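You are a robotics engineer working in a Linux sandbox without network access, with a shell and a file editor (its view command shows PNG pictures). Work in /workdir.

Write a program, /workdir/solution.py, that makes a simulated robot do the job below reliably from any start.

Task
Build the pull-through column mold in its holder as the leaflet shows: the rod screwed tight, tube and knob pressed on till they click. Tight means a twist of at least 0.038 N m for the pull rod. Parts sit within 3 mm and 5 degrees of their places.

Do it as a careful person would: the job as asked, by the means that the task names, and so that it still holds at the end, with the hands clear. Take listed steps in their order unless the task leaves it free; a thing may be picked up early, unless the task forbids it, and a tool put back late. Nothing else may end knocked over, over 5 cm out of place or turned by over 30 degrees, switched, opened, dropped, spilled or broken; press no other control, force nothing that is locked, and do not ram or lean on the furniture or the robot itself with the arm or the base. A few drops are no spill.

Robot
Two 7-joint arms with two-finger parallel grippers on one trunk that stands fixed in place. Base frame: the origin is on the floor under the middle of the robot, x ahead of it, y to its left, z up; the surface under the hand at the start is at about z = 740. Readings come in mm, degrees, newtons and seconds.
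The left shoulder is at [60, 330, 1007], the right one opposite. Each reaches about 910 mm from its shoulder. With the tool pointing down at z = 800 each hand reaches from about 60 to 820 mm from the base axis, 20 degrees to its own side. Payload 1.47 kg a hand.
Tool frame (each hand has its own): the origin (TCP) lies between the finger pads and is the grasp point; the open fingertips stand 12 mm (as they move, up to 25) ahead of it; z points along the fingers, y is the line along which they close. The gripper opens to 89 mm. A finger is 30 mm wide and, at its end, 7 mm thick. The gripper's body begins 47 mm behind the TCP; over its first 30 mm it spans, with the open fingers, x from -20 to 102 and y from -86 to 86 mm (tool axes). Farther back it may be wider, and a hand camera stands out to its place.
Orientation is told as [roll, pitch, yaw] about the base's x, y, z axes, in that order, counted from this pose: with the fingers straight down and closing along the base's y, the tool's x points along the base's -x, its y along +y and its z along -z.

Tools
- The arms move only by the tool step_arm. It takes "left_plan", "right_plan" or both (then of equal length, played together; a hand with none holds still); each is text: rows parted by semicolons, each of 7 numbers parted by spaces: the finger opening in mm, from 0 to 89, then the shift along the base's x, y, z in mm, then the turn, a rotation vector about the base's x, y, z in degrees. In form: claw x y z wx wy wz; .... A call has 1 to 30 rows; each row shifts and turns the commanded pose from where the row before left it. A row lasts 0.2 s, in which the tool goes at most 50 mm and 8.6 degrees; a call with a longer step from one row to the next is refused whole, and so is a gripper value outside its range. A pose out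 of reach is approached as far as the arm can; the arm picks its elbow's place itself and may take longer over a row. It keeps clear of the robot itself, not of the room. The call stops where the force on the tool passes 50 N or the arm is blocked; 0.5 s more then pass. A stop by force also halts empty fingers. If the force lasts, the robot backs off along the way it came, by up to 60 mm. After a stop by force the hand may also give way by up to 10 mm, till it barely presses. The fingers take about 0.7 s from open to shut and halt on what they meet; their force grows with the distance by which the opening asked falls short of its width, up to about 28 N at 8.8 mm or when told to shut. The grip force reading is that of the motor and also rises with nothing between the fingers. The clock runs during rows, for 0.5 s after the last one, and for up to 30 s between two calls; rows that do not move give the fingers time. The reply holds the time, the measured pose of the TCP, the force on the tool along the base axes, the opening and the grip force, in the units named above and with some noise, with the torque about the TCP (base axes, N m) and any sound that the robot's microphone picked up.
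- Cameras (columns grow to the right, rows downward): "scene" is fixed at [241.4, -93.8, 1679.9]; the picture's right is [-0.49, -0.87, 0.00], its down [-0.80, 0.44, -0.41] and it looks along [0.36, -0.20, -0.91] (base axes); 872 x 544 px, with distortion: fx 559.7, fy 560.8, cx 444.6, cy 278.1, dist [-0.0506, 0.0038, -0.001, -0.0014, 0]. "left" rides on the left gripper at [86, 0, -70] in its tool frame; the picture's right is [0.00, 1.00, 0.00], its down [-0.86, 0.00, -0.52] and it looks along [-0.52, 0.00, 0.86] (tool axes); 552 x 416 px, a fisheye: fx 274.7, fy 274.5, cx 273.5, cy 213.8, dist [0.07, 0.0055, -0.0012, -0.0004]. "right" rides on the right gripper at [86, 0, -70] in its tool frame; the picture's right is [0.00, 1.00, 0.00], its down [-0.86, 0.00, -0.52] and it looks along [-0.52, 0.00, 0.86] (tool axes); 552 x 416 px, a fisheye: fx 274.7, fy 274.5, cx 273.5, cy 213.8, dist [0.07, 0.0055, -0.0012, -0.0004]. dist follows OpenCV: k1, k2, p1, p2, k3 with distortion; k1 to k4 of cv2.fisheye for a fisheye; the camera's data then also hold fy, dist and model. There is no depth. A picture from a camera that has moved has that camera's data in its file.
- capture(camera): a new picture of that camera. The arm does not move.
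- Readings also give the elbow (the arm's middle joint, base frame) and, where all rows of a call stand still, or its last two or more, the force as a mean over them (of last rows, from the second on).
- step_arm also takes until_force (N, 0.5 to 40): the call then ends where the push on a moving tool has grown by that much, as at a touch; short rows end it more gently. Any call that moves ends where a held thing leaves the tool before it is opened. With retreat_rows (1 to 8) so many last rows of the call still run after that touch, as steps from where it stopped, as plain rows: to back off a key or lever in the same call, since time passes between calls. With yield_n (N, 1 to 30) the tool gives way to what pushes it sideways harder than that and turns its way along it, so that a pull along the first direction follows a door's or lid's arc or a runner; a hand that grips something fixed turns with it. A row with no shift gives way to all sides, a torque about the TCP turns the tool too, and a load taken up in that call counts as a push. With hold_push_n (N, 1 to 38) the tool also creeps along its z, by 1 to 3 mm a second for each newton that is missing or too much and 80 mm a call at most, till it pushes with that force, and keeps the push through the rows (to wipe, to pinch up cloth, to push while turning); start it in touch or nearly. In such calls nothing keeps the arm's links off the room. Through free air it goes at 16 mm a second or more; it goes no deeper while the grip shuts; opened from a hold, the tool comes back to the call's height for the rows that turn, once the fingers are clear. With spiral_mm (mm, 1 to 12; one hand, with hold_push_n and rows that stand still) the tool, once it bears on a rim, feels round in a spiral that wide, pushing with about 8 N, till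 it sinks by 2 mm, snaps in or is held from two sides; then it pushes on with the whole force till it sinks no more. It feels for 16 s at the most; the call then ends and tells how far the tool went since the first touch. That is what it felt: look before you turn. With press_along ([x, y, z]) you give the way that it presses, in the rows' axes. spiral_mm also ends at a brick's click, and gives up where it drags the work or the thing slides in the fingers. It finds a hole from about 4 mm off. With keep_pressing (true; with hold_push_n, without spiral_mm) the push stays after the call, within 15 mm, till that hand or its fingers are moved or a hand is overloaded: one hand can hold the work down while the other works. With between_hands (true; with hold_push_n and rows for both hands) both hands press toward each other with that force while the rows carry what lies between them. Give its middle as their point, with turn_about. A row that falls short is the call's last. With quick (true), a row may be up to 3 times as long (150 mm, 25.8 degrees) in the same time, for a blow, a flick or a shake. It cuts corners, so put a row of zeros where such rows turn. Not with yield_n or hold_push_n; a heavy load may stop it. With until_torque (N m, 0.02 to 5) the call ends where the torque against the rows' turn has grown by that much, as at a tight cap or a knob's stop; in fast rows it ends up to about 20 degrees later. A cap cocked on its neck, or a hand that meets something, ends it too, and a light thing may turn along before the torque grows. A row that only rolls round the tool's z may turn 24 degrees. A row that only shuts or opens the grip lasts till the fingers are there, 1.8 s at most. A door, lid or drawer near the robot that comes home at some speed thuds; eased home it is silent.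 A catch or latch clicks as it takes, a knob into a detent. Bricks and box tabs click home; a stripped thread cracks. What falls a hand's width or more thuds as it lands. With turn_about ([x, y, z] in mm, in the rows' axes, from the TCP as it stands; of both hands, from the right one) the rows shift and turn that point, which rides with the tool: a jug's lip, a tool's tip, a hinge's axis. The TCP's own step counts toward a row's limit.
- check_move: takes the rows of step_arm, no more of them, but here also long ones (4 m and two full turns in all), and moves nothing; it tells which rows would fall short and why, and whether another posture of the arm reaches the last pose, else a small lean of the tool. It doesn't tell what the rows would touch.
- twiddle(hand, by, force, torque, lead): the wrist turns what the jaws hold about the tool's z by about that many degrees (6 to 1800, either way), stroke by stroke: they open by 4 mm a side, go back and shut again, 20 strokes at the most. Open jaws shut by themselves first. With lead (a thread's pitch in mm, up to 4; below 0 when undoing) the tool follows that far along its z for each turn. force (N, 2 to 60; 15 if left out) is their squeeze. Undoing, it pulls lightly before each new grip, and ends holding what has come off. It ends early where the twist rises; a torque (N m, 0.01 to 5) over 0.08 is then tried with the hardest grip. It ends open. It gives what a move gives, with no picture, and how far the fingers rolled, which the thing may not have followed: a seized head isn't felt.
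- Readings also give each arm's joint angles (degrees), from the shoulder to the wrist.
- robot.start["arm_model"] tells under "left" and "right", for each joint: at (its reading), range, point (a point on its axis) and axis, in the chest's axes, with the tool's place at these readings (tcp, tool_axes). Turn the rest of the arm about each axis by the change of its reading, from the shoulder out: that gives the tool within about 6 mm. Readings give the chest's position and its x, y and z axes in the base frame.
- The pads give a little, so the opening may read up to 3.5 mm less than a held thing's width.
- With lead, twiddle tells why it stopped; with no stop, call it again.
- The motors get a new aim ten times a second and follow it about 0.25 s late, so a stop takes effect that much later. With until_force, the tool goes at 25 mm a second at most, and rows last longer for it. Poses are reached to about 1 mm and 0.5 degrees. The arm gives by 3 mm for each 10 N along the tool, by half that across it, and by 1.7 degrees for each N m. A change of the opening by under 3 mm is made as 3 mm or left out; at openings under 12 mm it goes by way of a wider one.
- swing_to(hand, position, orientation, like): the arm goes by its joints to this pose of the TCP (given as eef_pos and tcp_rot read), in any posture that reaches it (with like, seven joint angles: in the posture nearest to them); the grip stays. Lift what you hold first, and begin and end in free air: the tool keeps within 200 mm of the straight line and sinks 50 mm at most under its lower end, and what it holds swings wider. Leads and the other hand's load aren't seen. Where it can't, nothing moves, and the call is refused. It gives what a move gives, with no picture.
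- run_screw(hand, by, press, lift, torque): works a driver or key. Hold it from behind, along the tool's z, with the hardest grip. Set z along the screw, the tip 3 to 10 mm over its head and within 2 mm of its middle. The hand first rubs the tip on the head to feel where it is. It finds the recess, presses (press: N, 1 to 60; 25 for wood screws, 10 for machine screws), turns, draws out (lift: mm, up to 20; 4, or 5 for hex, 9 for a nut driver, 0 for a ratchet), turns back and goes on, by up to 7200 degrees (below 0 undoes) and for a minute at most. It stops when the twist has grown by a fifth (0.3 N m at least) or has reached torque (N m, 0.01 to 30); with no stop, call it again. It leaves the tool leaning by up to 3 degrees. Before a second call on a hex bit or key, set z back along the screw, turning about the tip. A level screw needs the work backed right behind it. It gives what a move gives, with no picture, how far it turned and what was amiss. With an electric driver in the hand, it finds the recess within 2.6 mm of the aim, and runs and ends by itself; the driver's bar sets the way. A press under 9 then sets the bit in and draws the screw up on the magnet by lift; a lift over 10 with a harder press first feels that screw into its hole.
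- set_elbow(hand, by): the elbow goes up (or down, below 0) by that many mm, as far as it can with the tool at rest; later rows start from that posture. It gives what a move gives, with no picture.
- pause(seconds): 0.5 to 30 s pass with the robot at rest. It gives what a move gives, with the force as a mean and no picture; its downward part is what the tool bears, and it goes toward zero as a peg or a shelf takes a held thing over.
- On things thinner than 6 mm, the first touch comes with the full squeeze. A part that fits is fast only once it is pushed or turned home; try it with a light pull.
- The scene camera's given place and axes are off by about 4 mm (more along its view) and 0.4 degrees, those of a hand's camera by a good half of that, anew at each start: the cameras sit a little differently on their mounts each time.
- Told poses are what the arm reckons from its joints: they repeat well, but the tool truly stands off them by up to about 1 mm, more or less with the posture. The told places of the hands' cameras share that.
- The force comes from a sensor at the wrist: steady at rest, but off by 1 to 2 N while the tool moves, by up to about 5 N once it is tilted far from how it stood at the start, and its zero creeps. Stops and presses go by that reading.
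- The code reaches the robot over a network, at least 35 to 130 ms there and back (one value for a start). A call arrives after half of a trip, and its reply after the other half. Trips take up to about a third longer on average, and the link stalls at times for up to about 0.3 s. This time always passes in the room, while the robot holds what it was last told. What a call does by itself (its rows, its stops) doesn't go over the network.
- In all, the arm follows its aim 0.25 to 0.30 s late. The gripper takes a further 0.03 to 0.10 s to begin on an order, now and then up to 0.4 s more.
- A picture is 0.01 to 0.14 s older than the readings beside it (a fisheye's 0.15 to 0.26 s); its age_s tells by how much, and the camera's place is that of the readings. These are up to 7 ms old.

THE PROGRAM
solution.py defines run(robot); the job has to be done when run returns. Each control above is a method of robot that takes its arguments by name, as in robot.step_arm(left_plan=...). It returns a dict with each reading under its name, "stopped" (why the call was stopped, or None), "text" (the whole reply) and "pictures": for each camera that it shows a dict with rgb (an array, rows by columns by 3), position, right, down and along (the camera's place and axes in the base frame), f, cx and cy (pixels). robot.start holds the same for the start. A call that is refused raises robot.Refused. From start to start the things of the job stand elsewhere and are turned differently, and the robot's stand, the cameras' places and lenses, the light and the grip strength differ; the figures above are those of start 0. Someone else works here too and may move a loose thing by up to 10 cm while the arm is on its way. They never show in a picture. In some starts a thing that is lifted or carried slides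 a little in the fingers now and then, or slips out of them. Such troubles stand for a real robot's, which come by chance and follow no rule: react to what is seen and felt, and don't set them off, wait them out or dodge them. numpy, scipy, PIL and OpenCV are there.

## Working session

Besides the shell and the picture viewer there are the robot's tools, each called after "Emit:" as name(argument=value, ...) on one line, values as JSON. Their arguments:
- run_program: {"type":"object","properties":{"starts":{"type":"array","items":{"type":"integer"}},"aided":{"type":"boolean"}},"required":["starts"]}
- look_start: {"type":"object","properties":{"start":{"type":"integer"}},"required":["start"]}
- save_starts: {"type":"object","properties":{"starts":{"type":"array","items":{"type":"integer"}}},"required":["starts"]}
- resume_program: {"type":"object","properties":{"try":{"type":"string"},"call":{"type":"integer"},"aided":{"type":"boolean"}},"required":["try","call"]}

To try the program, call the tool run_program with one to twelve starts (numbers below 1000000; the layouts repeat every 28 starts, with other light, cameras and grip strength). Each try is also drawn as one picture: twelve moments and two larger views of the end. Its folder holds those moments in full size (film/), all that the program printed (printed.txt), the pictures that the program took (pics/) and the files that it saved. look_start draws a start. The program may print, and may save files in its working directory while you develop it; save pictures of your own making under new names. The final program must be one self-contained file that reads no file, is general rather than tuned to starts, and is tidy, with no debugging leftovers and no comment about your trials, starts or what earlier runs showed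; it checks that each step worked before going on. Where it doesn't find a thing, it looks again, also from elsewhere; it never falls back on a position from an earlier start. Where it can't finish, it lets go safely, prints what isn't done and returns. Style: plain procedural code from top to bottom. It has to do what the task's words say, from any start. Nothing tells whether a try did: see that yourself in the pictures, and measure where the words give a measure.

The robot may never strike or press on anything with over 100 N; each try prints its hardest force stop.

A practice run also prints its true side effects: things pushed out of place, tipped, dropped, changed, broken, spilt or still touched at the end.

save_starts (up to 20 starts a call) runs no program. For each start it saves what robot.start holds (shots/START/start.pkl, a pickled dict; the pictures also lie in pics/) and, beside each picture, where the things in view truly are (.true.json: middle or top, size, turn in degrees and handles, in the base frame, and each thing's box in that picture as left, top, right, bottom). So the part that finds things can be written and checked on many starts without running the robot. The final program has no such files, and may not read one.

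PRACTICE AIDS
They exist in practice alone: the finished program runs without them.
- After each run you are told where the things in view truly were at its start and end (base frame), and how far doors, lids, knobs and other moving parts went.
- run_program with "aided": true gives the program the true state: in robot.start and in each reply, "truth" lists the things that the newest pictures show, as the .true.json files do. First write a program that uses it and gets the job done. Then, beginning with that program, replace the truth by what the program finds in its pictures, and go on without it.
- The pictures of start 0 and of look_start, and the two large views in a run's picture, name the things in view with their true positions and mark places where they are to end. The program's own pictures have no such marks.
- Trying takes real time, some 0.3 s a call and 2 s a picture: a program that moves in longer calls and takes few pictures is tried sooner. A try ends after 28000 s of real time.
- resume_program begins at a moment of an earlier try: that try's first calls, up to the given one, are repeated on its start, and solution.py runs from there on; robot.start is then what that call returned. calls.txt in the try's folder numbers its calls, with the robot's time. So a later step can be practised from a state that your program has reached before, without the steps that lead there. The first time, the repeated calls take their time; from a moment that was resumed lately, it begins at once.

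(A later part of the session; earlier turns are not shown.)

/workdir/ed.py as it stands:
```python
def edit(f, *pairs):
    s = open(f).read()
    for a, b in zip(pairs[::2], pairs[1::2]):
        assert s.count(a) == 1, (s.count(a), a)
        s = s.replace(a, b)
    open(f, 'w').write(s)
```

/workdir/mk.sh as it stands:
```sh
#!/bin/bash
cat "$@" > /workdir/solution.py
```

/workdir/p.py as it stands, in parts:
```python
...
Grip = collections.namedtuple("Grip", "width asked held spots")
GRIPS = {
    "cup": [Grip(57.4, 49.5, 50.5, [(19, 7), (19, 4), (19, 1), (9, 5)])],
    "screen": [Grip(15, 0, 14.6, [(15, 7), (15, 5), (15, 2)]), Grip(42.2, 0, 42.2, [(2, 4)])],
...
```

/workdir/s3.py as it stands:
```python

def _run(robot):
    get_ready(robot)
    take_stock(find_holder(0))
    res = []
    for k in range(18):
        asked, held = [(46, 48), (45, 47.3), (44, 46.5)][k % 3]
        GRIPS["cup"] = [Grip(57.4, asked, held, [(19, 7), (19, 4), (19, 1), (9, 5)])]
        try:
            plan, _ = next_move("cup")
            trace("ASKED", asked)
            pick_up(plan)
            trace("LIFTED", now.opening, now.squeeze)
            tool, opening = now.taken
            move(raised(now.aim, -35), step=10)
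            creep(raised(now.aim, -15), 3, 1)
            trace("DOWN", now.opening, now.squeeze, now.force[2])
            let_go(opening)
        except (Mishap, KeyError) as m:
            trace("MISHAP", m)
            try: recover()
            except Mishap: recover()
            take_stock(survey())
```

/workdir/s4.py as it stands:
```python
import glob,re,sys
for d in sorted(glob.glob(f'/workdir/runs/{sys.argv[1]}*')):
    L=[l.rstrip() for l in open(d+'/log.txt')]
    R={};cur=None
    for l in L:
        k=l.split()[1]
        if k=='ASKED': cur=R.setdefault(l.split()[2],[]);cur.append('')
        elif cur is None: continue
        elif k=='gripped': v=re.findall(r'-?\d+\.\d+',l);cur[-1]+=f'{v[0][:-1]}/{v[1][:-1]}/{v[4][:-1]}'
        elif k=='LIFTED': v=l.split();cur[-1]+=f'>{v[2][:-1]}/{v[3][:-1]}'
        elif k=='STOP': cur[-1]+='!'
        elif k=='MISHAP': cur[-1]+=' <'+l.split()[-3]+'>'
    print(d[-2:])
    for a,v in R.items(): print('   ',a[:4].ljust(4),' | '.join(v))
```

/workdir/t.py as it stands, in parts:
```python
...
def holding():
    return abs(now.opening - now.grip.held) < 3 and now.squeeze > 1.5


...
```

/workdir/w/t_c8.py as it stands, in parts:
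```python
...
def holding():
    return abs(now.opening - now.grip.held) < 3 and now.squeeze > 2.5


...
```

Emit:
run_program(starts=[29,47,51,61,62])

```text
start 29: the program ran to its end; ended at 446 s after 282 calls; force stops 0; side effects: none; picture: runs/038_start29/film.png
truly, at the start (base frame, mm): foot cup middle [592.0, -152.0, 752.0], turned -55.0 degrees; pattern screen middle [441.0, -313.0, 750.0], turned -174.0 degrees; guide lid middle [472.0, -178.0, 748.0], turned -34.0 degrees; pouring cone middle [598.0, -538.0, 757.0], turned 33.0 degrees; pull rod middle [562.0, -404.0, 821.0], turned 91.0 degrees; square tube middle [354.0, -157.0, 765.0], turned 95.0 degrees; pull knob middle [618.0, -590.0, 751.0], turned 30.0 degrees; bottle cap middle [543.0, 30.0, 755.0], turned 90.0 degrees; dripper middle [483.0, 60.0, 752.0], turned 90.0 degrees; parts block middle [563.0, -436.0, 755.0], turned -89.0 degrees; bottle cap middle [608.0, 30.0, 755.0], turned 90.0 degrees; dripper middle [483.0, 120.0, 752.0], turned 90.0 degrees; bottle cap middle [673.0, 30.0, 755.0], turned 90.0 degrees; dripper middle [483.0, 180.0, 752.0], turned 90.0 degrees; column mold leaflet middle [822.0, -396.0, 873.0], turned -84.0 degrees
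truly, at the end (base frame, mm): foot cup middle [592.0, -148.0, 752.0], turned -55.0 degrees; pattern screen middle [441.0, -313.0, 750.0], turned -174.0 degrees; guide lid middle [472.0, -178.0, 748.0], turned -34.0 degrees; pouring cone middle [598.0, -538.0, 757.0], turned 33.0 degrees; pull rod middle [562.0, -404.0, 821.0], turned 91.0 degrees; square tube middle [354.0, -157.0, 765.0], turned 95.0 degrees; pull knob middle [618.0, -590.0, 751.0], turned 30.0 degrees; bottle cap middle [608.0, 30.0, 755.0], turned 90.0 degrees; bottle cap middle [543.0, 30.0, 755.0], turned 90.0 degrees; bottle cap middle [673.0, 30.0, 755.0], turned 90.0 degrees; dripper middle [483.0, 60.0, 752.0], turned 90.0 degrees; parts block middle [563.0, -436.0, 755.0], turned -89.0 degrees; dripper middle [483.0, 120.0, 752.0], turned 90.0 degrees; column mold leaflet middle [822.0, -396.0, 873.0], turned -84.0 degrees; rosemary scent bottle middle [498.0, 395.0, 788.0], turned -87.0 degrees; dripper middle [483.0, 180.0, 752.0], turned 90.0 degrees

start 47: the program ran to its end; ended at 506 s after 297 calls; force stops 0; side effects: none; picture: runs/038_start47/film.png
truly, at the start (base frame, mm): foot cup middle [505.0, -47.0, 752.0], turned 153.0 degrees; pattern screen middle [699.0, -485.0, 750.0], turned -57.0 degrees; guide lid middle [446.0, -416.0, 748.0], turned -39.0 degrees; pouring cone middle [684.0, -144.0, 762.0], turned 59.0 degrees; pull rod middle [596.0, -400.0, 821.0], turned 66.0 degrees; square tube middle [410.0, -151.0, 765.0], turned -130.0 degrees; pull knob middle [673.0, -317.0, 751.0], turned -42.0 degrees; bottle cap middle [543.0, 30.0, 755.0], turned 90.0 degrees; dripper middle [483.0, 60.0, 752.0], turned 90.0 degrees; dripper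 middle [483.0, 120.0, 752.0], turned 90.0 degrees; bottle cap middle [608.0, 30.0, 755.0], turned 90.0 degrees; parts block middle [583.0, -430.0, 755.0], turned -114.0 degrees; dripper middle [483.0, 180.0, 752.0], turned 90.0 degrees; bottle cap middle [673.0, 30.0, 755.0], turned 90.0 degrees
truly, at the end (base frame, mm): foot cup middle [506.0, -46.0, 752.0], turned 157.0 degrees; pattern screen middle [699.0, -485.0, 750.0], turned -57.0 degrees; guide lid middle [446.0, -416.0, 748.0], turned -39.0 degrees; pouring cone middle [684.0, -144.0, 762.0], turned 59.0 degrees; pull rod middle [596.0, -400.0, 821.0], turned 66.0 degrees; square tube middle [410.0, -151.0, 765.0], turned -130.0 degrees; pull knob middle [673.0, -317.0, 751.0], turned -42.0 degrees; bottle cap middle [543.0, 30.0, 755.0], turned 90.0 degrees; dripper middle [483.0, 60.0, 752.0], turned 90.0 degrees; bottle cap middle [608.0, 30.0, 755.0], turned 90.0 degrees; dripper middle [483.0, 120.0, 752.0], turned 90.0 degrees; bottle cap middle [673.0, 30.0, 755.0], turned 90.0 degrees; dripper middle [483.0, 180.0, 752.0], turned 90.0 degrees; rosemary scent bottle middle [498.0, 395.0, 788.0], turned -87.0 degrees; spearmint scent bottle middle [588.0, 415.0, 788.0], turned -86.0 degrees; parts block middle [583.0, -430.0, 755.0], turned -114.0 degrees

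start 51: the program ran to its end; ended at 560 s after 361 calls; force stops 0; side effects: none; picture: runs/038_start51/film.png
truly, at the start (base frame, mm): foot cup middle [653.0, -274.0, 752.0], turned 82.0 degrees; pattern screen middle [549.0, -191.0, 750.0], turned 166.0 degrees; guide lid middle [436.0, -334.0, 748.0], turned 154.0 degrees; pouring cone middle [525.0, -315.0, 762.0], turned 109.0 degrees; pull rod middle [573.0, -534.0, 821.0], turned 112.0 degrees; square tube middle [707.0, -376.0, 765.0], turned -178.0 degrees; pull knob middle [488.0, -423.0, 751.0], turned 10.0 degrees; dripper middle [483.0, -40.0, 752.0], turned 90.0 degrees; bottle cap middle [543.0, -70.0, 755.0], turned 90.0 degrees; dripper middle [483.0, 20.0, 752.0], turned 90.0 degrees; bottle cap middle [608.0, -70.0, 755.0], turned 90.0 degrees; dripper middle [483.0, 80.0, 752.0], turned 90.0 degrees; bottle cap middle [673.0, -70.0, 755.0], turned 90.0 degrees; parts block middle [585.0, -563.0, 755.0], turned -68.0 degrees; rosemary scent bottle middle [498.0, 295.0, 788.0], turned -87.0 degrees
truly, at the end (base frame, mm): foot cup middle [656.0, -278.0, 752.0], turned 83.0 degrees; pattern screen middle [549.0, -191.0, 750.0], turned 166.0 degrees; guide lid middle [436.0, -334.0, 748.0], turned 154.0 degrees; pouring cone middle [525.0, -315.0, 762.0], turned 109.0 degrees; pull rod middle [573.0, -534.0, 821.0], turned 112.0 degrees; square tube middle [707.0, -376.0, 765.0], turned -178.0 degrees; pull knob middle [488.0, -423.0, 751.0], turned 10.0 degrees; parts block middle [585.0, -563.0, 755.0], turned -68.0 degrees; column mold leaflet middle [882.0, -380.0, 873.0], turned -90.0 degrees; rosemary scent bottle middle [498.0, 295.0, 788.0], turned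 -87.0 degrees; notched rail middle [473.0, 505.0, 750.0], turned -90.0 degrees; spearmint scent bottle middle [588.0, 315.0, 788.0], turned -86.0 degrees; notched rail middle [525.0, 505.0, 750.0], turned -90.0 degrees; light slat middle [498.0, 628.0, 749.0], turned 0.0 degrees

start 61: the program ran to its end; ended at 553 s after 342 calls; force stops 0; side effects: none; picture: runs/038_start61/film.png
truly, at the start (base frame, mm): foot cup middle [436.0, -177.0, 752.0], turned 53.0 degrees; pattern screen middle [676.0, -215.0, 750.0], turned -73.0 degrees; guide lid middle [532.0, -121.0, 748.0], turned -26.0 degrees; pouring cone middle [696.0, -411.0, 762.0], turned 36.0 degrees; pull rod middle [620.0, -412.0, 821.0], turned 90.0 degrees; square tube middle [678.0, -71.0, 765.0], turned 148.0 degrees; pull knob middle [487.0, -308.0, 751.0], turned -175.0 degrees; dripper middle [483.0, 60.0, 752.0], turned 90.0 degrees; bottle cap middle [543.0, 30.0, 755.0], turned 90.0 degrees; dripper middle [483.0, 120.0, 752.0], turned 90.0 degrees; bottle cap middle [608.0, 30.0, 755.0], turned 90.0 degrees; dripper middle [483.0, 180.0, 752.0], turned 90.0 degrees; bottle cap middle [673.0, 30.0, 755.0], turned 90.0 degrees; parts block middle [620.0, -444.0, 755.0], turned -90.0 degrees
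truly, at the end (base frame, mm): foot cup middle [439.0, -173.0, 752.0], turned 53.0 degrees; pattern screen middle [676.0, -215.0, 750.0], turned -73.0 degrees; guide lid middle [532.0, -121.0, 748.0], turned -26.0 degrees; pouring cone middle [696.0, -411.0, 762.0], turned 36.0 degrees; pull rod middle [620.0, -412.0, 821.0], turned 90.0 degrees; square tube middle [678.0, -71.0, 765.0], turned 148.0 degrees; pull knob middle [487.0, -308.0, 751.0], turned -175.0 degrees; bottle cap middle [543.0, 30.0, 755.0], turned 90.0 degrees; dripper middle [483.0, 60.0, 752.0], turned 90.0 degrees; bottle cap middle [608.0, 30.0, 755.0], turned 90.0 degrees; dripper middle [483.0, 120.0, 752.0], turned 90.0 degrees; bottle cap middle [673.0, 30.0, 755.0], turned 90.0 degrees; parts block middle [620.0, -444.0, 755.0], turned -90.0 degrees; rosemary scent bottle middle [498.0, 395.0, 788.0], turned -87.0 degrees; dripper middle [483.0, 180.0, 752.0], turned 90.0 degrees; spearmint scent bottle middle [588.0, 415.0, 788.0], turned -86.0 degrees

start 62: the program ran to its end; ended at 720 s after 420 calls; force stops 0; side effects: none; picture: runs/038_start62/film.png
truly, at the start (base frame, mm): foot cup middle [671.0, -443.0, 752.0], turned -120.0 degrees; pattern screen middle [428.0, -331.0, 750.0], turned -29.0 degrees; guide lid middle [594.0, -89.0, 748.0], turned -45.0 degrees; pouring cone middle [506.0, -295.0, 762.0], turned 34.0 degrees; pull rod middle [567.0, -441.0, 821.0], turned 87.0 degrees; square tube middle [404.0, -163.0, 765.0], turned 175.0 degrees; pull knob middle [548.0, -182.0, 751.0], turned -41.0 degrees; bottle cap middle [543.0, 30.0, 755.0], turned 90.0 degrees; dripper middle [483.0, 60.0, 752.0], turned 90.0 degrees; bottle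 cap middle [608.0, 30.0, 755.0], turned 90.0 degrees; dripper middle [483.0, 120.0, 752.0], turned 90.0 degrees; bottle cap middle [673.0, 30.0, 755.0], turned 90.0 degrees; dripper middle [483.0, 180.0, 752.0], turned 90.0 degrees; parts block middle [566.0, -473.0, 755.0], turned -93.0 degrees
truly, at the end (base frame, mm): foot cup middle [662.0, -442.0, 752.0], turned -116.0 degrees; pattern screen middle [428.0, -331.0, 750.0], turned -29.0 degrees; guide lid middle [594.0, -89.0, 748.0], turned -45.0 degrees; pouring cone middle [506.0, -295.0, 762.0], turned 34.0 degrees; pull rod middle [567.0, -441.0, 821.0], turned 87.0 degrees; square tube middle [404.0, -163.0, 765.0], turned 175.0 degrees; pull knob middle [548.0, -182.0, 751.0], turned -41.0 degrees; parts block middle [566.0, -473.0, 755.0], turned -93.0 degrees; column mold leaflet middle [871.0, -292.0, 873.0], turned -88.0 degrees; rosemary scent bottle middle [498.0, 395.0, 788.0], turned -87.0 degrees; spearmint scent bottle middle [588.0, 415.0, 788.0], turned -86.0 degrees; dripper middle [483.0, 180.0, 752.0], turned 90.0 degrees; notched rail middle [473.0, 605.0, 750.0], turned -90.0 degrees; eucalyptus scent bottle middle [683.0, 385.0, 788.0], turned -96.0 degrees; notched rail middle [525.0, 605.0, 750.0], turned -90.0 degrees; dripper middle [483.0, 120.0, 752.0], turned 90.0 degrees
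```

```bash
cd /workdir && python s4.py 038
```

```text
29
    46   48.1/7.7/3.4>47.5/7.2 | 47.5/8.1/2.8>47.5/7.4 | 48.1/7.9/4.4>47.5/7.5 | 48.1/7.8/3.6>47.5/8.0 | 47.5/8.5/2.3>48.1/7.4 | 48.1/8.1/3.2>47.5/7.5
    45   47.2/8.2/3.4>47.2/7.6 | 47.2/8.3/4.2>47.2/8.1 | 47.2/8.6/3.6>47.2/7.8 | 47.2/9.2/3.5>47.2/8.5 | 47.2/9.1/4.5>47.2/8.1 | 47.2/8.7/3.3>47.2/8.0
    44   46.4/10.2/5.6>46.4/9.1 | 46.4/10.1/3.7>46.4/9.3 | 46.4/10.5/3.6>46.4/9.4 | 46.4/9.6/5.6>45.9/9.6 | 45.9/10.1/2.8>46.4/9.2 | 47.2/8.1/3.8>46.4/9.3
47
    46   47.9/8.0/3.9>47.9/7.3 | 47.9/8.4/3.5>47.9/7.6 | 47.9/8.4/2.6>47.9/7.9 | 47.9/8.5/4.8>47.9/7.7 | 47.9/8.3/4.7>47.5/7.2 | 48.5/9.0/3.5>47.9/7.6
    45   47.2/9.6/4.3>47.2/8.3 | 47.9/8.4/3.4>47.2/8.8 | 47.5/9.5/4.4>47.2/8.3 | 47.5/8.9/3.2>47.2/8.1 | 47.5/8.3/2.6>47.2/8.6 | 47.5/8.9/2.6>47.2/8.7
    44   46.9/8.4/3.9>46.9/9.6 | 47.2/9.1/3.1>46.5/10.3 | 47.5/8.9/3.6>46.5/10.1 | 47.5/9.0/2.4>46.5/10.1 | 46.5/10.1/2.4 <from> | 46.5/11.0/5.0>46.5/10.8
51
    46   46.4/8.9/3.7>47.5/5.2 | 46.0/12.4/3.5! <from> | 46.4/8.9/2.7>48.0/5.3 | 47.3/4.6/3.3>48.0/5.8 | 46.4/9.2/4.8! <from> | 48.0/6.5/3.3>47.5/6.2
    45   47.5/7.2/3.0>46.9/7.0 | 46.9/10.0/3.0>46.9/6.9 | 45.1/10.1/3.8! <from> | 47.5/6.3/3.3>46.9/7.2 | 45.1/11.5/4.5>46.9/7.2 | 45.5/10.6/4.4! <from>
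    44   46.0/4.2/2.7>45.5/7.8 | 46.4/7.4/3.4>45.5/8.3 | 45.5/3.1/4.4>45.5/8.3 | 44.9/10.4/4.2>46.0/7.9 | 46.0/7.8/3.2>46.0/8.0 | 44.9/10.9/3.4! <from>
61
    46   42.8/17.4/7.2 <on> | 48.0/7.0/4.0>47.6/6.2 | 46.8/5.0/7.0>47.6/5.8 | 48.4/7.9/5.5>47.6/5.7 | 48.0/6.6/2.6>47.6/5.7 | 48.0/7.5/5.7>47.6/6.0
    45   45.6/10.4/2.9>46.8/7.3 | 47.2/8.0/4.7>46.8/7.6 | 45.6/9.9/3.0! <not> | 46.0/10.4/3.3! <not> | 46.0/10.1/4.3>46.8/7.5 | 47.2/7.5/2.6>46.8/7.1
    44   46.4/10.3/5.7>46.0/8.4 | 45.2/10.3/2.6>46.0/8.3 | 46.0/8.6/3.1>46.0/8.5 | 46.4/9.5/3.2>46.0/8.2 | 46.4/9.1/7.1>46.0/8.1 | 46.4/8.9/3.2>46.0/8.5
62
    46   44.9/0.0/0.6 <on> | 46.4/8.3/4.6! <from> | 46.4/4.2/0.4! <from> | 46.8/8.2/4.8! <from> | 46.0/9.5/3.7! <from> | 46.4/7.6/4.5! <from>
    45   47.2/7.8/2.9 <from> | 47.2/10.4/3.3>46.8/5.7 | 45.6/8.3/3.3>46.8/6.4 | 45.6/3.8/4.4! <from> | 45.6/9.4/4.4>47.2/19.5! <from> | 46.4/3.3/3.3>47.2/9.3
    44   45.6/8.1/3.0>45.6/7.6 | 46.4/6.3/3.5>46.0/6.3 | 46.0/7.7/4.4>45.6/7.2 | 46.0/7.6/3.8>45.6/7.0 | 46.0/7.5/3.9>45.6/7.2 | 43.9/23.3/3.8>46.0/7.2
```

```bash
cd /workdir && python - <<'EOF'
from ed import edit
edit('s3.py','[(46, 48), (45, 47.3), (44, 46.5)][k % 3]','[(42, 45), (43, 45.5), (41, 44.2)][k % 3]')
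EOF
./mk.sh v.py p.py t.py dev.py s3.py; python -c "import solution"
```

```text
(no output)
```

Emit:
run_program(starts=[51,61,62,57])

```text
start 51: the program ran to its end; ended at 429 s after 283 calls; force stops 0; side effects: none; picture: runs/039_start51/film.png
truly, at the start (base frame, mm): foot cup middle [653.0, -274.0, 752.0], turned 82.0 degrees; pattern screen middle [549.0, -191.0, 750.0], turned 166.0 degrees; guide lid middle [436.0, -334.0, 748.0], turned 154.0 degrees; pouring cone middle [525.0, -315.0, 762.0], turned 109.0 degrees; pull rod middle [573.0, -534.0, 821.0], turned 112.0 degrees; square tube middle [707.0, -376.0, 765.0], turned -178.0 degrees; pull knob middle [488.0, -423.0, 751.0], turned 10.0 degrees; dripper middle [483.0, -40.0, 752.0], turned 90.0 degrees; bottle cap middle [543.0, -70.0, 755.0], turned 90.0 degrees; dripper middle [483.0, 20.0, 752.0], turned 90.0 degrees; bottle cap middle [608.0, -70.0, 755.0], turned 90.0 degrees; dripper middle [483.0, 80.0, 752.0], turned 90.0 degrees; bottle cap middle [673.0, -70.0, 755.0], turned 90.0 degrees; parts block middle [585.0, -563.0, 755.0], turned -68.0 degrees; rosemary scent bottle middle [498.0, 295.0, 788.0], turned -87.0 degrees
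truly, at the end (base frame, mm): foot cup middle [654.0, -267.0, 752.0], turned 84.0 degrees; pattern screen middle [549.0, -191.0, 750.0], turned 166.0 degrees; guide lid middle [436.0, -334.0, 748.0], turned 154.0 degrees; pouring cone middle [525.0, -315.0, 762.0], turned 109.0 degrees; pull rod middle [573.0, -534.0, 821.0], turned 112.0 degrees; square tube middle [707.0, -376.0, 765.0], turned -178.0 degrees; pull knob middle [488.0, -423.0, 751.0], turned 10.0 degrees; bottle cap middle [673.0, -70.0, 755.0], turned 90.0 degrees; bottle cap middle [608.0, -70.0, 755.0], turned 90.0 degrees; bottle cap middle [543.0, -70.0, 755.0], turned 90.0 degrees; column mold leaflet middle [882.0, -380.0, 873.0], turned -90.0 degrees; dripper middle [483.0, -40.0, 752.0], turned 90.0 degrees; parts block middle [585.0, -563.0, 755.0], turned -68.0 degrees; dripper middle [483.0, 20.0, 752.0], turned 90.0 degrees; rosemary scent bottle middle [498.0, 295.0, 788.0], turned -87.0 degrees; notched rail middle [473.0, 505.0, 750.0], turned -90.0 degrees

start 61: the program ran to its end; ended at 472 s after 297 calls; force stops 0; side effects: none; picture: runs/039_start61/film.png
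truly, at the start (base frame, mm): foot cup middle [436.0, -177.0, 752.0], turned 53.0 degrees; pattern screen middle [676.0, -215.0, 750.0], turned -73.0 degrees; guide lid middle [532.0, -121.0, 748.0], turned -26.0 degrees; pouring cone middle [696.0, -411.0, 762.0], turned 36.0 degrees; pull rod middle [620.0, -412.0, 821.0], turned 90.0 degrees; square tube middle [678.0, -71.0, 765.0], turned 148.0 degrees; pull knob middle [487.0, -308.0, 751.0], turned -175.0 degrees; dripper middle [483.0, 60.0, 752.0], turned 90.0 degrees; bottle cap middle [543.0, 30.0, 755.0], turned 90.0 degrees; dripper middle [483.0, 120.0, 752.0], turned 90.0 degrees; bottle cap middle [608.0, 30.0, 755.0], turned 90.0 degrees; dripper middle [483.0, 180.0, 752.0], turned 90.0 degrees; bottle cap middle [673.0, 30.0, 755.0], turned 90.0 degrees; parts block middle [620.0, -444.0, 755.0], turned -90.0 degrees
truly, at the end (base frame, mm): foot cup middle [436.0, -174.0, 752.0], turned 54.0 degrees; pattern screen middle [676.0, -215.0, 750.0], turned -73.0 degrees; guide lid middle [532.0, -121.0, 748.0], turned -26.0 degrees; pouring cone middle [696.0, -411.0, 762.0], turned 36.0 degrees; pull rod middle [620.0, -412.0, 821.0], turned 90.0 degrees; square tube middle [678.0, -71.0, 765.0], turned 148.0 degrees; pull knob middle [487.0, -308.0, 751.0], turned -175.0 degrees; bottle cap middle [543.0, 30.0, 755.0], turned 90.0 degrees; dripper middle [483.0, 60.0, 752.0], turned 90.0 degrees; bottle cap middle [608.0, 30.0, 755.0], turned 90.0 degrees; dripper middle [483.0, 120.0, 752.0], turned 90.0 degrees; bottle cap middle [673.0, 30.0, 755.0], turned 90.0 degrees; parts block middle [620.0, -444.0, 755.0], turned -90.0 degrees; rosemary scent bottle middle [498.0, 395.0, 788.0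], turned -87.0 degrees; dripper middle [483.0, 180.0, 752.0], turned 90.0 degrees; spearmint scent bottle middle [588.0, 415.0, 788.0], turned -86.0 degrees

start 62: the program ran to its end; ended at 452 s after 282 calls; force stops 0; side effects: none; picture: runs/039_start62/film.png
truly, at the start (base frame, mm): foot cup middle [671.0, -443.0, 752.0], turned -120.0 degrees; pattern screen middle [428.0, -331.0, 750.0], turned -29.0 degrees; guide lid middle [594.0, -89.0, 748.0], turned -45.0 degrees; pouring cone middle [506.0, -295.0, 762.0], turned 34.0 degrees; pull rod middle [567.0, -441.0, 821.0], turned 87.0 degrees; square tube middle [404.0, -163.0, 765.0], turned 175.0 degrees; pull knob middle [548.0, -182.0, 751.0], turned -41.0 degrees; bottle cap middle [543.0, 30.0, 755.0], turned 90.0 degrees; dripper middle [483.0, 60.0, 752.0], turned 90.0 degrees; bottle cap middle [608.0, 30.0, 755.0], turned 90.0 degrees; dripper middle [483.0, 120.0, 752.0], turned 90.0 degrees; bottle cap middle [673.0, 30.0, 755.0], turned 90.0 degrees; dripper middle [483.0, 180.0, 752.0], turned 90.0 degrees; parts block middle [566.0, -473.0, 755.0], turned -93.0 degrees
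truly, at the end (base frame, mm): foot cup middle [675.0, -441.0, 752.0], turned -120.0 degrees; pattern screen middle [428.0, -331.0, 750.0], turned -29.0 degrees; guide lid middle [594.0, -89.0, 748.0], turned -45.0 degrees; pouring cone middle [506.0, -295.0, 762.0], turned 34.0 degrees; pull rod middle [567.0, -441.0, 821.0], turned 87.0 degrees; square tube middle [404.0, -163.0, 765.0], turned 175.0 degrees; pull knob middle [548.0, -182.0, 751.0], turned -41.0 degrees; parts block middle [566.0, -473.0, 755.0], turned -93.0 degrees; column mold leaflet middle [871.0, -292.0, 873.0], turned -88.0 degrees; rosemary scent bottle middle [498.0, 395.0, 788.0], turned -87.0 degrees; spearmint scent bottle middle [588.0, 415.0, 788.0], turned -86.0 degrees; dripper middle [483.0, 180.0, 752.0], turned 90.0 degrees; notched rail middle [473.0, 605.0, 750.0], turned -90.0 degrees; eucalyptus scent bottle middle [683.0, 385.0, 788.0], turned -96.0 degrees; notched rail middle [525.0, 605.0, 750.0], turned -90.0 degrees; dripper middle [483.0, 120.0, 752.0], turned 90.0 degrees

start 57: the program ran to its end; ended at 455 s after 282 calls; force stops 0; side effects: none; picture: runs/039_start57/film.png
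truly, at the start (base frame, mm): foot cup middle [592.0, -152.0, 752.0], turned -55.0 degrees; pattern screen middle [441.0, -313.0, 750.0], turned -174.0 degrees; guide lid middle [472.0, -178.0, 748.0], turned -34.0 degrees; pouring cone middle [598.0, -539.0, 757.0], turned 33.0 degrees; pull rod middle [562.0, -404.0, 821.0], turned 91.0 degrees; square tube middle [354.0, -157.0, 765.0], turned 95.0 degrees; pull knob middle [618.0, -591.0, 751.0], turned 30.0 degrees; dripper middle [483.0, 60.0, 752.0], turned 90.0 degrees; bottle cap middle [543.0, 30.0, 755.0], turned 90.0 degrees; dripper middle [483.0, 120.0, 752.0], turned 90.0 degrees; parts block middle [563.0, -436.0, 755.0], turned -89.0 degrees; bottle cap middle [608.0, 30.0, 755.0], turned 90.0 degrees; dripper middle [483.0, 180.0, 752.0], turned 90.0 degrees; bottle cap middle [673.0, 30.0, 755.0], turned 90.0 degrees
truly, at the end (base frame, mm): foot cup middle [590.0, -147.0, 752.0], turned -54.0 degrees; pattern screen middle [441.0, -313.0, 750.0], turned -174.0 degrees; guide lid middle [472.0, -178.0, 748.0], turned -34.0 degrees; pouring cone middle [598.0, -539.0, 757.0], turned 33.0 degrees; pull rod middle [562.0, -404.0, 821.0], turned 91.0 degrees; square tube middle [354.0, -157.0, 765.0], turned 95.0 degrees; pull knob middle [618.0, -591.0, 751.0], turned 30.0 degrees; bottle cap middle [608.0, 30.0, 755.0], turned 90.0 degrees; bottle cap middle [543.0, 30.0, 755.0], turned 90.0 degrees; bottle cap middle [673.0, 30.0, 755.0], turned 90.0 degrees; dripper middle [483.0, 60.0, 752.0], turned 90.0 degrees; dripper middle [483.0, 120.0, 752.0], turned 90.0 degrees; parts block middle [563.0, -436.0, 755.0], turned -89.0 degrees; column mold leaflet middle [822.0, -396.0, 873.0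], turned -84.0 degrees; rosemary scent bottle middle [498.0, 395.0, 788.0], turned -87.0 degrees; dripper middle [483.0, 180.0, 752.0], turned 90.0 degrees
```

```bash
cd /workdir && python s4.py 039
```

```text
51
    42   44.9/10.0/5.2>44.4/10.0 | 45.1/9.4/4.9>44.4/9.6 | 45.1/9.0/2.8>44.4/10.0 | 44.9/10.2/4.2>44.4/9.7 | 44.9/9.3/4.2>44.9/10.0 | 45.1/9.2/4.4>44.4/9.7
    43   44.4/3.8/2.9>45.1/9.2 | 45.5/7.2/3.9>45.5/8.4 | 46.0/7.4/3.2>45.1/9.1 | 45.1/9.8/3.5>45.1/9.4 | 45.1/8.3/2.9>45.1/8.5 | 45.5/5.1/4.1>45.1/9.6
    41   43.6/10.5/4.5>43.6/11.3 | 44.0/11.7/4.2>43.6/11.7 | 44.0/11.5/2.8>44.0/11.9 | 44.9/11.3/2.8>44.0/11.6 | 44.0/11.1/4.6>43.6/11.6 | 44.9/12.2/3.1>43.6/11.4
57
    42   44.8/12.6/6.1>44.8/11.2 | 45.2/11.9/3.5>45.2/11.4 | 45.2/11.3/2.7>45.2/11.5 | 45.2/12.0/4.4>45.2/11.2 | 45.2/11.0/2.9>45.2/11.8 | 45.2/11.1/4.6>45.2/11.3
    43   46.0/10.5/3.7>45.6/10.2 | 45.6/10.4/4.3>45.6/10.9 | 45.6/10.4/3.5>45.6/10.8 | 45.6/10.5/3.6>45.6/10.2 | 46.4/13.1/3.5>45.6/10.4 | 46.0/11.4/2.7>45.6/10.8
    41   45.6/11.0/3.1>44.4/12.5 | 45.6/11.2/3.9>44.4/12.5 | 44.4/12.8/3.0>44.4/12.9 | 44.4/13.3/3.1>44.4/12.7 | 45.2/15.4/6.1>44.4/12.6 | 44.4/13.3/4.0>44.4/13.3
61
    42   45.2/10.5/4.3>44.9/9.6 | 44.9/10.9/6.4>44.5/10.9 | 44.9/11.6/6.6>44.9/11.3 | 44.9/11.5/3.5! <from> | 44.9/11.5/3.5>44.9/10.3 | 45.2/11.2/3.6>44.9/9.7
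    43   45.6/9.7/6.7>45.2/9.1 | 45.6/10.3/5.0>45.2/9.1 | 45.6/10.3/7.7>45.2/9.7 | 45.2/10.4/6.1>45.2/9.4 | 46.0/9.4/5.6>45.2/9.3 | 45.6/10.6/3.9>45.2/9.4
    41   44.5/12.7/4.2>43.9/10.6 | 44.5/12.1/3.0>43.9/11.8 | 43.9/12.2/3.2>43.6/12.2 | 43.9/12.6/6.1>43.9/12.1 | 43.9/12.7/2.7>43.9/12.3 | 43.9/13.3/4.9>43.6/13.0
62
    42   44.5/10.2/4.1>43.9/9.0 | 45.2/8.3/3.9>43.9/9.5 | 45.2/9.1/4.2>44.5/9.7 | 44.5/9.8/5.1>43.9/9.7 | 44.9/10.8/4.1>44.5/9.0 | 43.9/6.4/3.6>44.5/8.4
    43   45.2/8.7/3.1>44.9/8.1 | 45.2/8.6/4.5>44.9/8.1 | 45.2/7.9/4.7>44.9/7.5 | 45.6/7.7/4.2>44.9/7.4 | 43.9/10.7/4.2>45.2/7.8 | 45.2/8.4/5.0>44.9/8.1
    41   43.6/11.0/4.8>43.6/10.7 | 43.9/13.5/4.9>43.6/10.9 | 44.5/9.7/4.7>43.6/10.8 | 43.9/13.1/3.0>43.6/10.8 | 43.6/10.6/5.0>43.6/10.8 | 43.6/11.4/3.2>43.6/10.6
```

```bash
cd /workdir && python - <<'EOF'
from ed import edit
edit('p.py','Grip(57.4, 49.5, 50.5,','Grip(57.4, 42, 44.7,')
edit('t.py','now.squeeze > 1.5','now.squeeze > 2.5')
EOF
./mk.sh v.py p.py t.py dev.py; python -c "import solution"; cp solution.py w/sol_040.py
```

```text
(no output)
```

Emit:
run_program(starts=[67,68,69,70,71,72,73,74])

```text
start 67: the program ran to its end; ended at 653 s after 316 calls; force stops 0; side effects: none; picture: runs/040_start67/film.png
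truly, at the start (base frame, mm): foot cup middle [511.0, -120.0, 752.0], turned -54.0 degrees; pattern screen middle [503.0, -223.0, 750.0], turned 91.0 degrees; guide lid middle [679.0, -342.0, 748.0], turned -93.0 degrees; pouring cone middle [460.0, -386.0, 762.0], turned 17.0 degrees; pull rod middle [640.0, -421.0, 821.0], turned 59.0 degrees; square tube middle [694.0, -113.0, 765.0], turned -86.0 degrees; pull knob middle [733.0, -445.0, 751.0], turned 110.0 degrees; dripper middle [483.0, 60.0, 752.0], turned 90.0 degrees; bottle cap middle [543.0, 30.0, 755.0], turned 90.0 degrees; dripper middle [483.0, 120.0, 752.0], turned 90.0 degrees; parts block middle [624.0, -448.0, 755.0], turned -121.0 degrees; bottle cap middle [608.0, 30.0, 755.0], turned 90.0 degrees; dripper middle [483.0, 180.0, 752.0], turned 90.0 degrees; bottle cap middle [673.0, 30.0, 755.0], turned 90.0 degrees
truly, at the end (base frame, mm): foot cup middle [588.0, -280.0, 762.0], turned -90.0 degrees; pattern screen middle [589.0, -280.0, 765.0], turned 91.0 degrees; guide lid middle [588.0, -280.0, 861.0], turned -90.0 degrees; pouring cone middle [589.0, -280.0, 877.0], turned 19.0 degrees; pull rod middle [589.0, -280.0, 843.0], turned 63.0 degrees; square tube middle [588.0, -280.0, 809.0], turned 90.0 degrees; pull knob middle [589.0, -280.0, 921.0], turned 149.0 degrees; rosemary scent bottle middle [498.0, 395.0, 788.0], turned -87.0 degrees; parts block middle [624.0, -448.0, 755.0], turned -121.0 degrees; spearmint scent bottle middle [588.0, 415.0, 788.0], turned -86.0 degrees; dripper middle [483.0, 180.0, 752.0], turned 90.0 degrees; notched rail middle [473.0, 605.0, 750.0], turned -90.0 degrees; eucalyptus scent bottle middle [683.0, 385.0, 788.0], turned -96.0 degrees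; notched rail middle [525.0, 605.0, 750.0], turned -90.0 degrees; dripper middle [483.0, 120.0, 752.0], turned 90.0 degrees
The column mold is built.

start 68: the program ran to its end; ended at 791 s after 383 calls; force stops 0; side effects: none; picture: runs/040_start68/film.png
truly, at the start (base frame, mm): foot cup middle [820.0, -255.0, 752.0], turned -106.0 degrees; pattern screen middle [751.0, -141.0, 750.0], turned -94.0 degrees; guide lid middle [472.0, -299.0, 748.0], turned 27.0 degrees; pouring cone middle [575.0, -508.0, 757.0], turned 111.0 degrees; pull rod middle [622.0, -417.0, 821.0], turned 116.0 degrees; square tube middle [479.0, -88.0, 765.0], turned 76.0 degrees; pull knob middle [537.0, -215.0, 751.0], turned 3.0 degrees; dripper middle [583.0, 60.0, 752.0], turned 90.0 degrees; bottle cap middle [643.0, 30.0, 755.0], turned 90.0 degrees; dripper middle [583.0, 120.0, 752.0], turned 90.0 degrees; parts block middle [636.0, -446.0, 755.0], turned -64.0 degrees; dripper middle [583.0, 180.0, 752.0], turned 90.0 degrees; bottle cap middle [708.0, 30.0, 755.0], turned 90.0 degrees; bottle cap middle [773.0, 30.0, 755.0], turned 90.0 degrees
truly, at the end (base frame, mm): foot cup middle [688.0, -280.0, 762.0], turned 0.0 degrees; pattern screen middle [689.0, -280.0, 765.0], turned 1.0 degrees; guide lid middle [689.0, -280.0, 861.0], turned 0.0 degrees; pouring cone middle [689.0, -280.0, 877.0], turned 90.0 degrees; pull rod middle [689.0, -280.0, 843.0], turned 117.0 degrees; square tube middle [688.0, -280.0, 809.0], turned -90.0 degrees; pull knob middle [689.0, -280.0, 921.0], turned 2.0 degrees; rosemary scent bottle middle [598.0, 395.0, 788.0], turned -87.0 degrees; parts block middle [636.0, -446.0, 755.0], turned -64.0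 degrees; spearmint scent bottle middle [688.0, 415.0, 788.0], turned -86.0 degrees
Mishap: the tube has slid too far in the fingers.
The column mold is built.

start 69: the program ran to its end; ended at 713 s after 350 calls; force stops 0; side effects: none; picture: runs/040_start69/film.png
truly, at the start (base frame, mm): foot cup middle [516.0, -106.0, 752.0], turned 149.0 degrees; pattern screen middle [695.0, -311.0, 750.0], turned -16.0 degrees; guide lid middle [704.0, -408.0, 748.0], turned -117.0 degrees; pouring cone middle [405.0, -296.0, 762.0], turned -119.0 degrees; pull rod middle [661.0, -499.0, 821.0], turned 61.0 degrees; square tube middle [627.0, -114.0, 765.0], turned 90.0 degrees; pull knob middle [463.0, -455.0, 751.0], turned -138.0 degrees; bottle cap middle [543.0, -20.0, 755.0], turned 90.0 degrees; dripper middle [483.0, 10.0, 752.0], turned 90.0 degrees; dripper middle [483.0, 70.0, 752.0], turned 90.0 degrees; bottle cap middle [608.0, -20.0, 755.0], turned 90.0 degrees; dripper middle [483.0, 130.0, 752.0], turned 90.0 degrees; bottle cap middle [673.0, -20.0, 755.0], turned 90.0 degrees; rosemary scent bottle middle [498.0, 345.0, 788.0], turned -87.0 degrees
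truly, at the end (base frame, mm): foot cup middle [589.0, -330.0, 762.0], turned -180.0 degrees; pattern screen middle [589.0, -330.0, 765.0], turned -89.0 degrees; guide lid middle [588.0, -330.0, 861.0], turned -180.0 degrees; pouring cone middle [589.0, -330.0, 877.0], turned -115.0 degrees; pull rod middle [589.0, -330.0, 843.0], turned 62.0 degrees; square tube middle [589.0, -330.0, 809.0], turned -90.0 degrees; pull knob middle [589.0, -330.0, 921.0], turned -144.0 degrees; rosemary scent bottle middle [498.0, 345.0, 788.0], turned -87.0 degrees; spearmint scent bottle middle [588.0, 365.0, 788.0], turned -86.0 degrees; notched rail middle [473.0, 555.0, 750.0], turned -90.0 degrees; parts block middle [645.0, -527.0, 755.0], turned -119.0 degrees; notched rail middle [525.0, 555.0, 750.0], turned -90.0 degrees; dripper middle [483.0, 130.0, 752.0], turned 90.0 degrees; eucalyptus scent bottle middle [683.0, 335.0, 788.0], turned -96.0 degrees
The column mold is built.

start 70: the program ran to its end; ended at 703 s after 335 calls; force stops 0; side effects: none; picture: runs/040_start70/film.png
truly, at the start (base frame, mm): foot cup middle [406.0, -190.0, 752.0], turned -142.0 degrees; pattern screen middle [733.0, -45.0, 750.0], turned -126.0 degrees; guide lid middle [619.0, -415.0, 748.0], turned -141.0 degrees; pouring cone middle [548.0, -280.0, 762.0], turned -11.0 degrees; pull rod middle [702.0, -435.0, 821.0], turned 102.0 degrees; square tube middle [660.0, -124.0, 765.0], turned 77.0 degrees; pull knob middle [773.0, -237.0, 751.0], turned -177.0 degrees; dripper middle [533.0, 60.0, 752.0], turned 90.0 degrees; bottle cap middle [593.0, 30.0, 755.0], turned 90.0 degrees; dripper middle [533.0, 120.0, 752.0], turned 90.0 degrees;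 bottle cap middle [658.0, 30.0, 755.0], turned 90.0 degrees; dripper middle [533.0, 180.0, 752.0], turned 90.0 degrees; bottle cap middle [723.0, 30.0, 755.0], turned 90.0 degrees; parts block middle [708.0, -467.0, 755.0], turned -78.0 degrees
truly, at the end (base frame, mm): foot cup middle [638.0, -280.0, 762.0], turned -180.0 degrees; pattern screen middle [638.0, -280.0, 765.0], turned -89.0 degrees; guide lid middle [638.0, -279.0, 861.0], turned 180.0 degrees; pouring cone middle [639.0, -280.0, 877.0], turned 17.0 degrees; pull rod middle [638.0, -280.0, 843.0], turned 103.0 degrees; square tube middle [638.0, -280.0, 809.0], turned 90.0 degrees; pull knob middle [638.0, -280.0, 921.0], turned -177.0 degrees; rosemary scent bottle middle [548.0, 395.0, 788.0], turned -87.0 degrees; spearmint scent bottle middle [638.0, 415.0, 788.0], turned -86.0 degrees; dripper middle [533.0, 180.0, 752.0], turned 90.0 degrees; parts block middle [708.0, -467.0, 755.0], turned -78.0 degrees; notched rail middle [523.0, 605.0, 750.0], turned -90.0 degrees
The column mold is built.

start 71: the program ran to its end; ended at 684 s after 332 calls; force stops 0; side effects: none; picture: runs/040_start71/film.png
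truly, at the start (base frame, mm): foot cup middle [550.0, -171.0, 752.0], turned -78.0 degrees; pattern screen middle [614.0, -266.0, 750.0], turned 10.0 degrees; guide lid middle [488.0, -285.0, 748.0], turned 12.0 degrees; pouring cone middle [489.0, -650.0, 762.0], turned 118.0 degrees; pull rod middle [614.0, -535.0, 821.0], turned 119.0 degrees; square tube middle [488.0, -405.0, 765.0], turned -35.0 degrees; pull knob middle [466.0, -510.0, 751.0], turned -110.0 degrees; dripper middle [483.0, -40.0, 752.0], turned 90.0 degrees; bottle cap middle [543.0, -70.0, 755.0], turned 90.0 degrees; dripper middle [483.0, 20.0, 752.0], turned 90.0 degrees; dripper middle [483.0, 80.0, 752.0], turned 90.0 degrees; bottle cap middle [608.0, -70.0, 755.0], turned 90.0 degrees; bottle cap middle [673.0, -70.0, 755.0], turned 90.0 degrees; rosemary scent bottle middle [498.0, 295.0, 788.0], turned -87.0 degrees; parts block middle [630.0, -563.0, 755.0], turned -61.0 degrees; spearmint scent bottle middle [588.0, 315.0, 788.0], turned -86.0 degrees
truly, at the end (base frame, mm): foot cup middle [588.0, -380.0, 762.0], turned -90.0 degrees; pattern screen middle [589.0, -381.0, 765.0], turned 1.0 degrees; guide lid middle [588.0, -380.0, 861.0], turned 0.0 degrees; pouring cone middle [589.0, -380.0, 877.0], turned 126.0 degrees; pull rod middle [589.0, -381.0, 843.0], turned 118.0 degrees; square tube middle [588.0, -380.0, 809.0], turned -90.0 degrees; pull knob middle [589.0, -381.0, 921.0], turned -104.0 degrees; rosemary scent bottle middle [498.0, 295.0, 788.0], turned -87.0 degrees; notched rail middle [473.0, 505.0, 750.0], turned -90.0 degrees; spearmint scent bottle middle [588.0, 315.0, 788.0], turned -86.0 degrees; notched rail middle [525.0, 505.0, 750.0], turned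 -90.0 degrees; parts block middle [630.0, -563.0, 755.0], turned -61.0 degrees; light slat middle [498.0, 628.0, 749.0], turned 0.0 degrees
The column mold is built.

start 72: the program ran to its end; ended at 689 s after 339 calls; force stops 0; side effects: none; picture: runs/040_start72/film.png
truly, at the start (base frame, mm): foot cup middle [684.0, -145.0, 752.0], turned -48.0 degrees; pattern screen middle [703.0, -242.0, 750.0], turned -70.0 degrees; guide lid middle [484.0, -248.0, 748.0], turned -151.0 degrees; pouring cone middle [410.0, -343.0, 762.0], turned 153.0 degrees; pull rod middle [594.0, -459.0, 821.0], turned 120.0 degrees; square tube middle [473.0, -105.0, 765.0], turned 55.0 degrees; pull knob middle [711.0, -353.0, 751.0], turned 127.0 degrees; bottle cap middle [543.0, 30.0, 755.0], turned 90.0 degrees; dripper middle [483.0, 60.0, 752.0], turned 90.0 degrees; bottle cap middle [608.0, 30.0, 755.0], turned 90.0 degrees; dripper middle [483.0, 120.0, 752.0], turned 90.0 degrees; bottle cap middle [673.0, 30.0, 755.0], turned 90.0 degrees; dripper middle [483.0, 180.0, 752.0], turned 90.0 degrees; parts block middle [610.0, -487.0, 755.0], turned -60.0 degrees
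truly, at the end (base frame, mm): foot cup middle [588.0, -280.0, 762.0], turned -90.0 degrees; guide lid middle [588.0, -280.0, 861.0], turned 180.0 degrees; pouring cone middle [589.0, -280.0, 877.0], turned 155.0 degrees; pull rod middle [588.0, -280.0, 843.0], turned 122.0 degrees; square tube middle [588.0, -280.0, 809.0], turned 90.0 degrees; pull knob middle [588.0, -280.0, 921.0], turned 78.0 degrees; rosemary scent bottle middle [498.0, 395.0, 788.0], turned -87.0 degrees; parts block middle [609.0, -487.0, 755.0], turned -60.0 degrees; spearmint scent bottle middle [588.0, 415.0, 788.0], turned -86.0 degrees; dripper middle [483.0, 180.0, 752.0], turned 90.0 degrees; notched rail middle [473.0, 605.0, 750.0], turned -90.0 degrees; eucalyptus scent bottle middle [683.0, 385.0, 788.0], turned -96.0 degrees; notched rail middle [525.0, 605.0, 750.0], turned -90.0 degrees; dripper middle [483.0, 120.0, 752.0], turned 90.0 degrees
The column mold is built.

start 73: the program ran to its end; ended at 679 s after 323 calls; force stops 0; side effects: none; picture: runs/040_start73/film.png
truly, at the start (base frame, mm): foot cup middle [590.0, -112.0, 752.0], turned -3.0 degrees; pattern screen middle [714.0, -108.0, 750.0], turned -129.0 degrees; guide lid middle [796.0, -246.0, 748.0], turned 25.0 degrees; pouring cone middle [576.0, -557.0, 762.0], turned 133.0 degrees; pull rod middle [704.0, -435.0, 821.0], turned 84.0 degrees; square tube middle [747.0, -371.0, 765.0], turned -93.0 degrees; pull knob middle [613.0, -360.0, 751.0], turned -159.0 degrees; dripper middle [583.0, 60.0, 752.0], turned 90.0 degrees; dripper middle [583.0, 120.0, 752.0], turned 90.0 degrees; bottle cap middle [643.0, 30.0, 755.0], turned 90.0 degrees; dripper middle [583.0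, 180.0, 752.0], turned 90.0 degrees; bottle cap middle [708.0, 30.0, 755.0], turned 90.0 degrees; parts block middle [700.0, -466.0, 755.0], turned -96.0 degrees; bottle cap middle [773.0, 30.0, 755.0], turned 90.0 degrees
truly, at the end (base frame, mm): foot cup middle [688.0, -280.0, 762.0], turned 0.0 degrees; pattern screen middle [688.0, -280.0, 765.0], turned -90.0 degrees; guide lid middle [688.0, -280.0, 861.0], turned 180.0 degrees; pouring cone middle [688.0, -280.0, 877.0], turned 128.0 degrees; pull rod middle [688.0, -280.0, 843.0], turned 83.0 degrees; square tube middle [688.0, -280.0, 809.0], turned -90.0 degrees; pull knob middle [688.0, -280.0, 921.0], turned -153.0 degrees; rosemary scent bottle middle [598.0, 395.0, 788.0], turned -87.0 degrees; parts block middle [700.0, -466.0, 755.0], turned -96.0 degrees; spearmint scent bottle middle [688.0, 415.0, 788.0], turned -86.0 degrees
The column mold is built.

start 74: the program ran to its end; ended at 664 s after 320 calls; force stops 0; side effects: none; picture: runs/040_start74/film.png
truly, at the start (base frame, mm): foot cup middle [453.0, -224.0, 752.0], turned 124.0 degrees; pattern screen middle [679.0, -197.0, 750.0], turned -80.0 degrees; guide lid middle [418.0, -417.0, 748.0], turned 157.0 degrees; pouring cone middle [598.0, -518.0, 762.0], turned 172.0 degrees; pull rod middle [670.0, -337.0, 821.0], turned 64.0 degrees; square tube middle [648.0, -93.0, 765.0], turned -80.0 degrees; pull knob middle [520.0, -470.0, 751.0], turned 83.0 degrees; dripper middle [483.0, 60.0, 752.0], turned 90.0 degrees; bottle cap middle [543.0, 30.0, 755.0], turned 90.0 degrees; dripper middle [483.0, 120.0, 752.0], turned 90.0 degrees; bottle cap middle [608.0, 30.0, 755.0], turned 90.0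 degrees; dripper middle [483.0, 180.0, 752.0], turned 90.0 degrees; bottle cap middle [673.0, 30.0, 755.0], turned 90.0 degrees; parts block middle [656.0, -365.0, 755.0], turned -116.0 degrees
truly, at the end (base frame, mm): foot cup middle [588.0, -280.0, 762.0], turned 90.0 degrees; pattern screen middle [588.0, -280.0, 765.0], turned -89.0 degrees; guide lid middle [588.0, -281.0, 861.0], turned -180.0 degrees; pouring cone middle [588.0, -280.0, 877.0], turned 179.0 degrees; pull rod middle [588.0, -280.0, 843.0], turned 69.0 degrees; square tube middle [588.0, -280.0, 809.0], turned 90.0 degrees; pull knob middle [588.0, -280.0, 921.0], turned 90.0 degrees; rosemary scent bottle middle [498.0, 395.0, 788.0], turned -87.0 degrees; spearmint scent bottle middle [588.0, 415.0, 788.0], turned -86.0 degrees; parts block middle [656.0, -365.0, 755.0], turned -116.0 degrees; dripper middle [483.0, 180.0, 752.0], turned 90.0 degrees; notched rail middle [473.0, 605.0, 750.0], turned -90.0 degrees; notched rail middle [525.0, 605.0, 750.0], turned -90.0 degrees; eucalyptus scent bottle middle [683.0, 385.0, 788.0], turned -96.0 degrees; dripper middle [483.0, 120.0, 752.0], turned 90.0 degrees
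The column mold is built.
```

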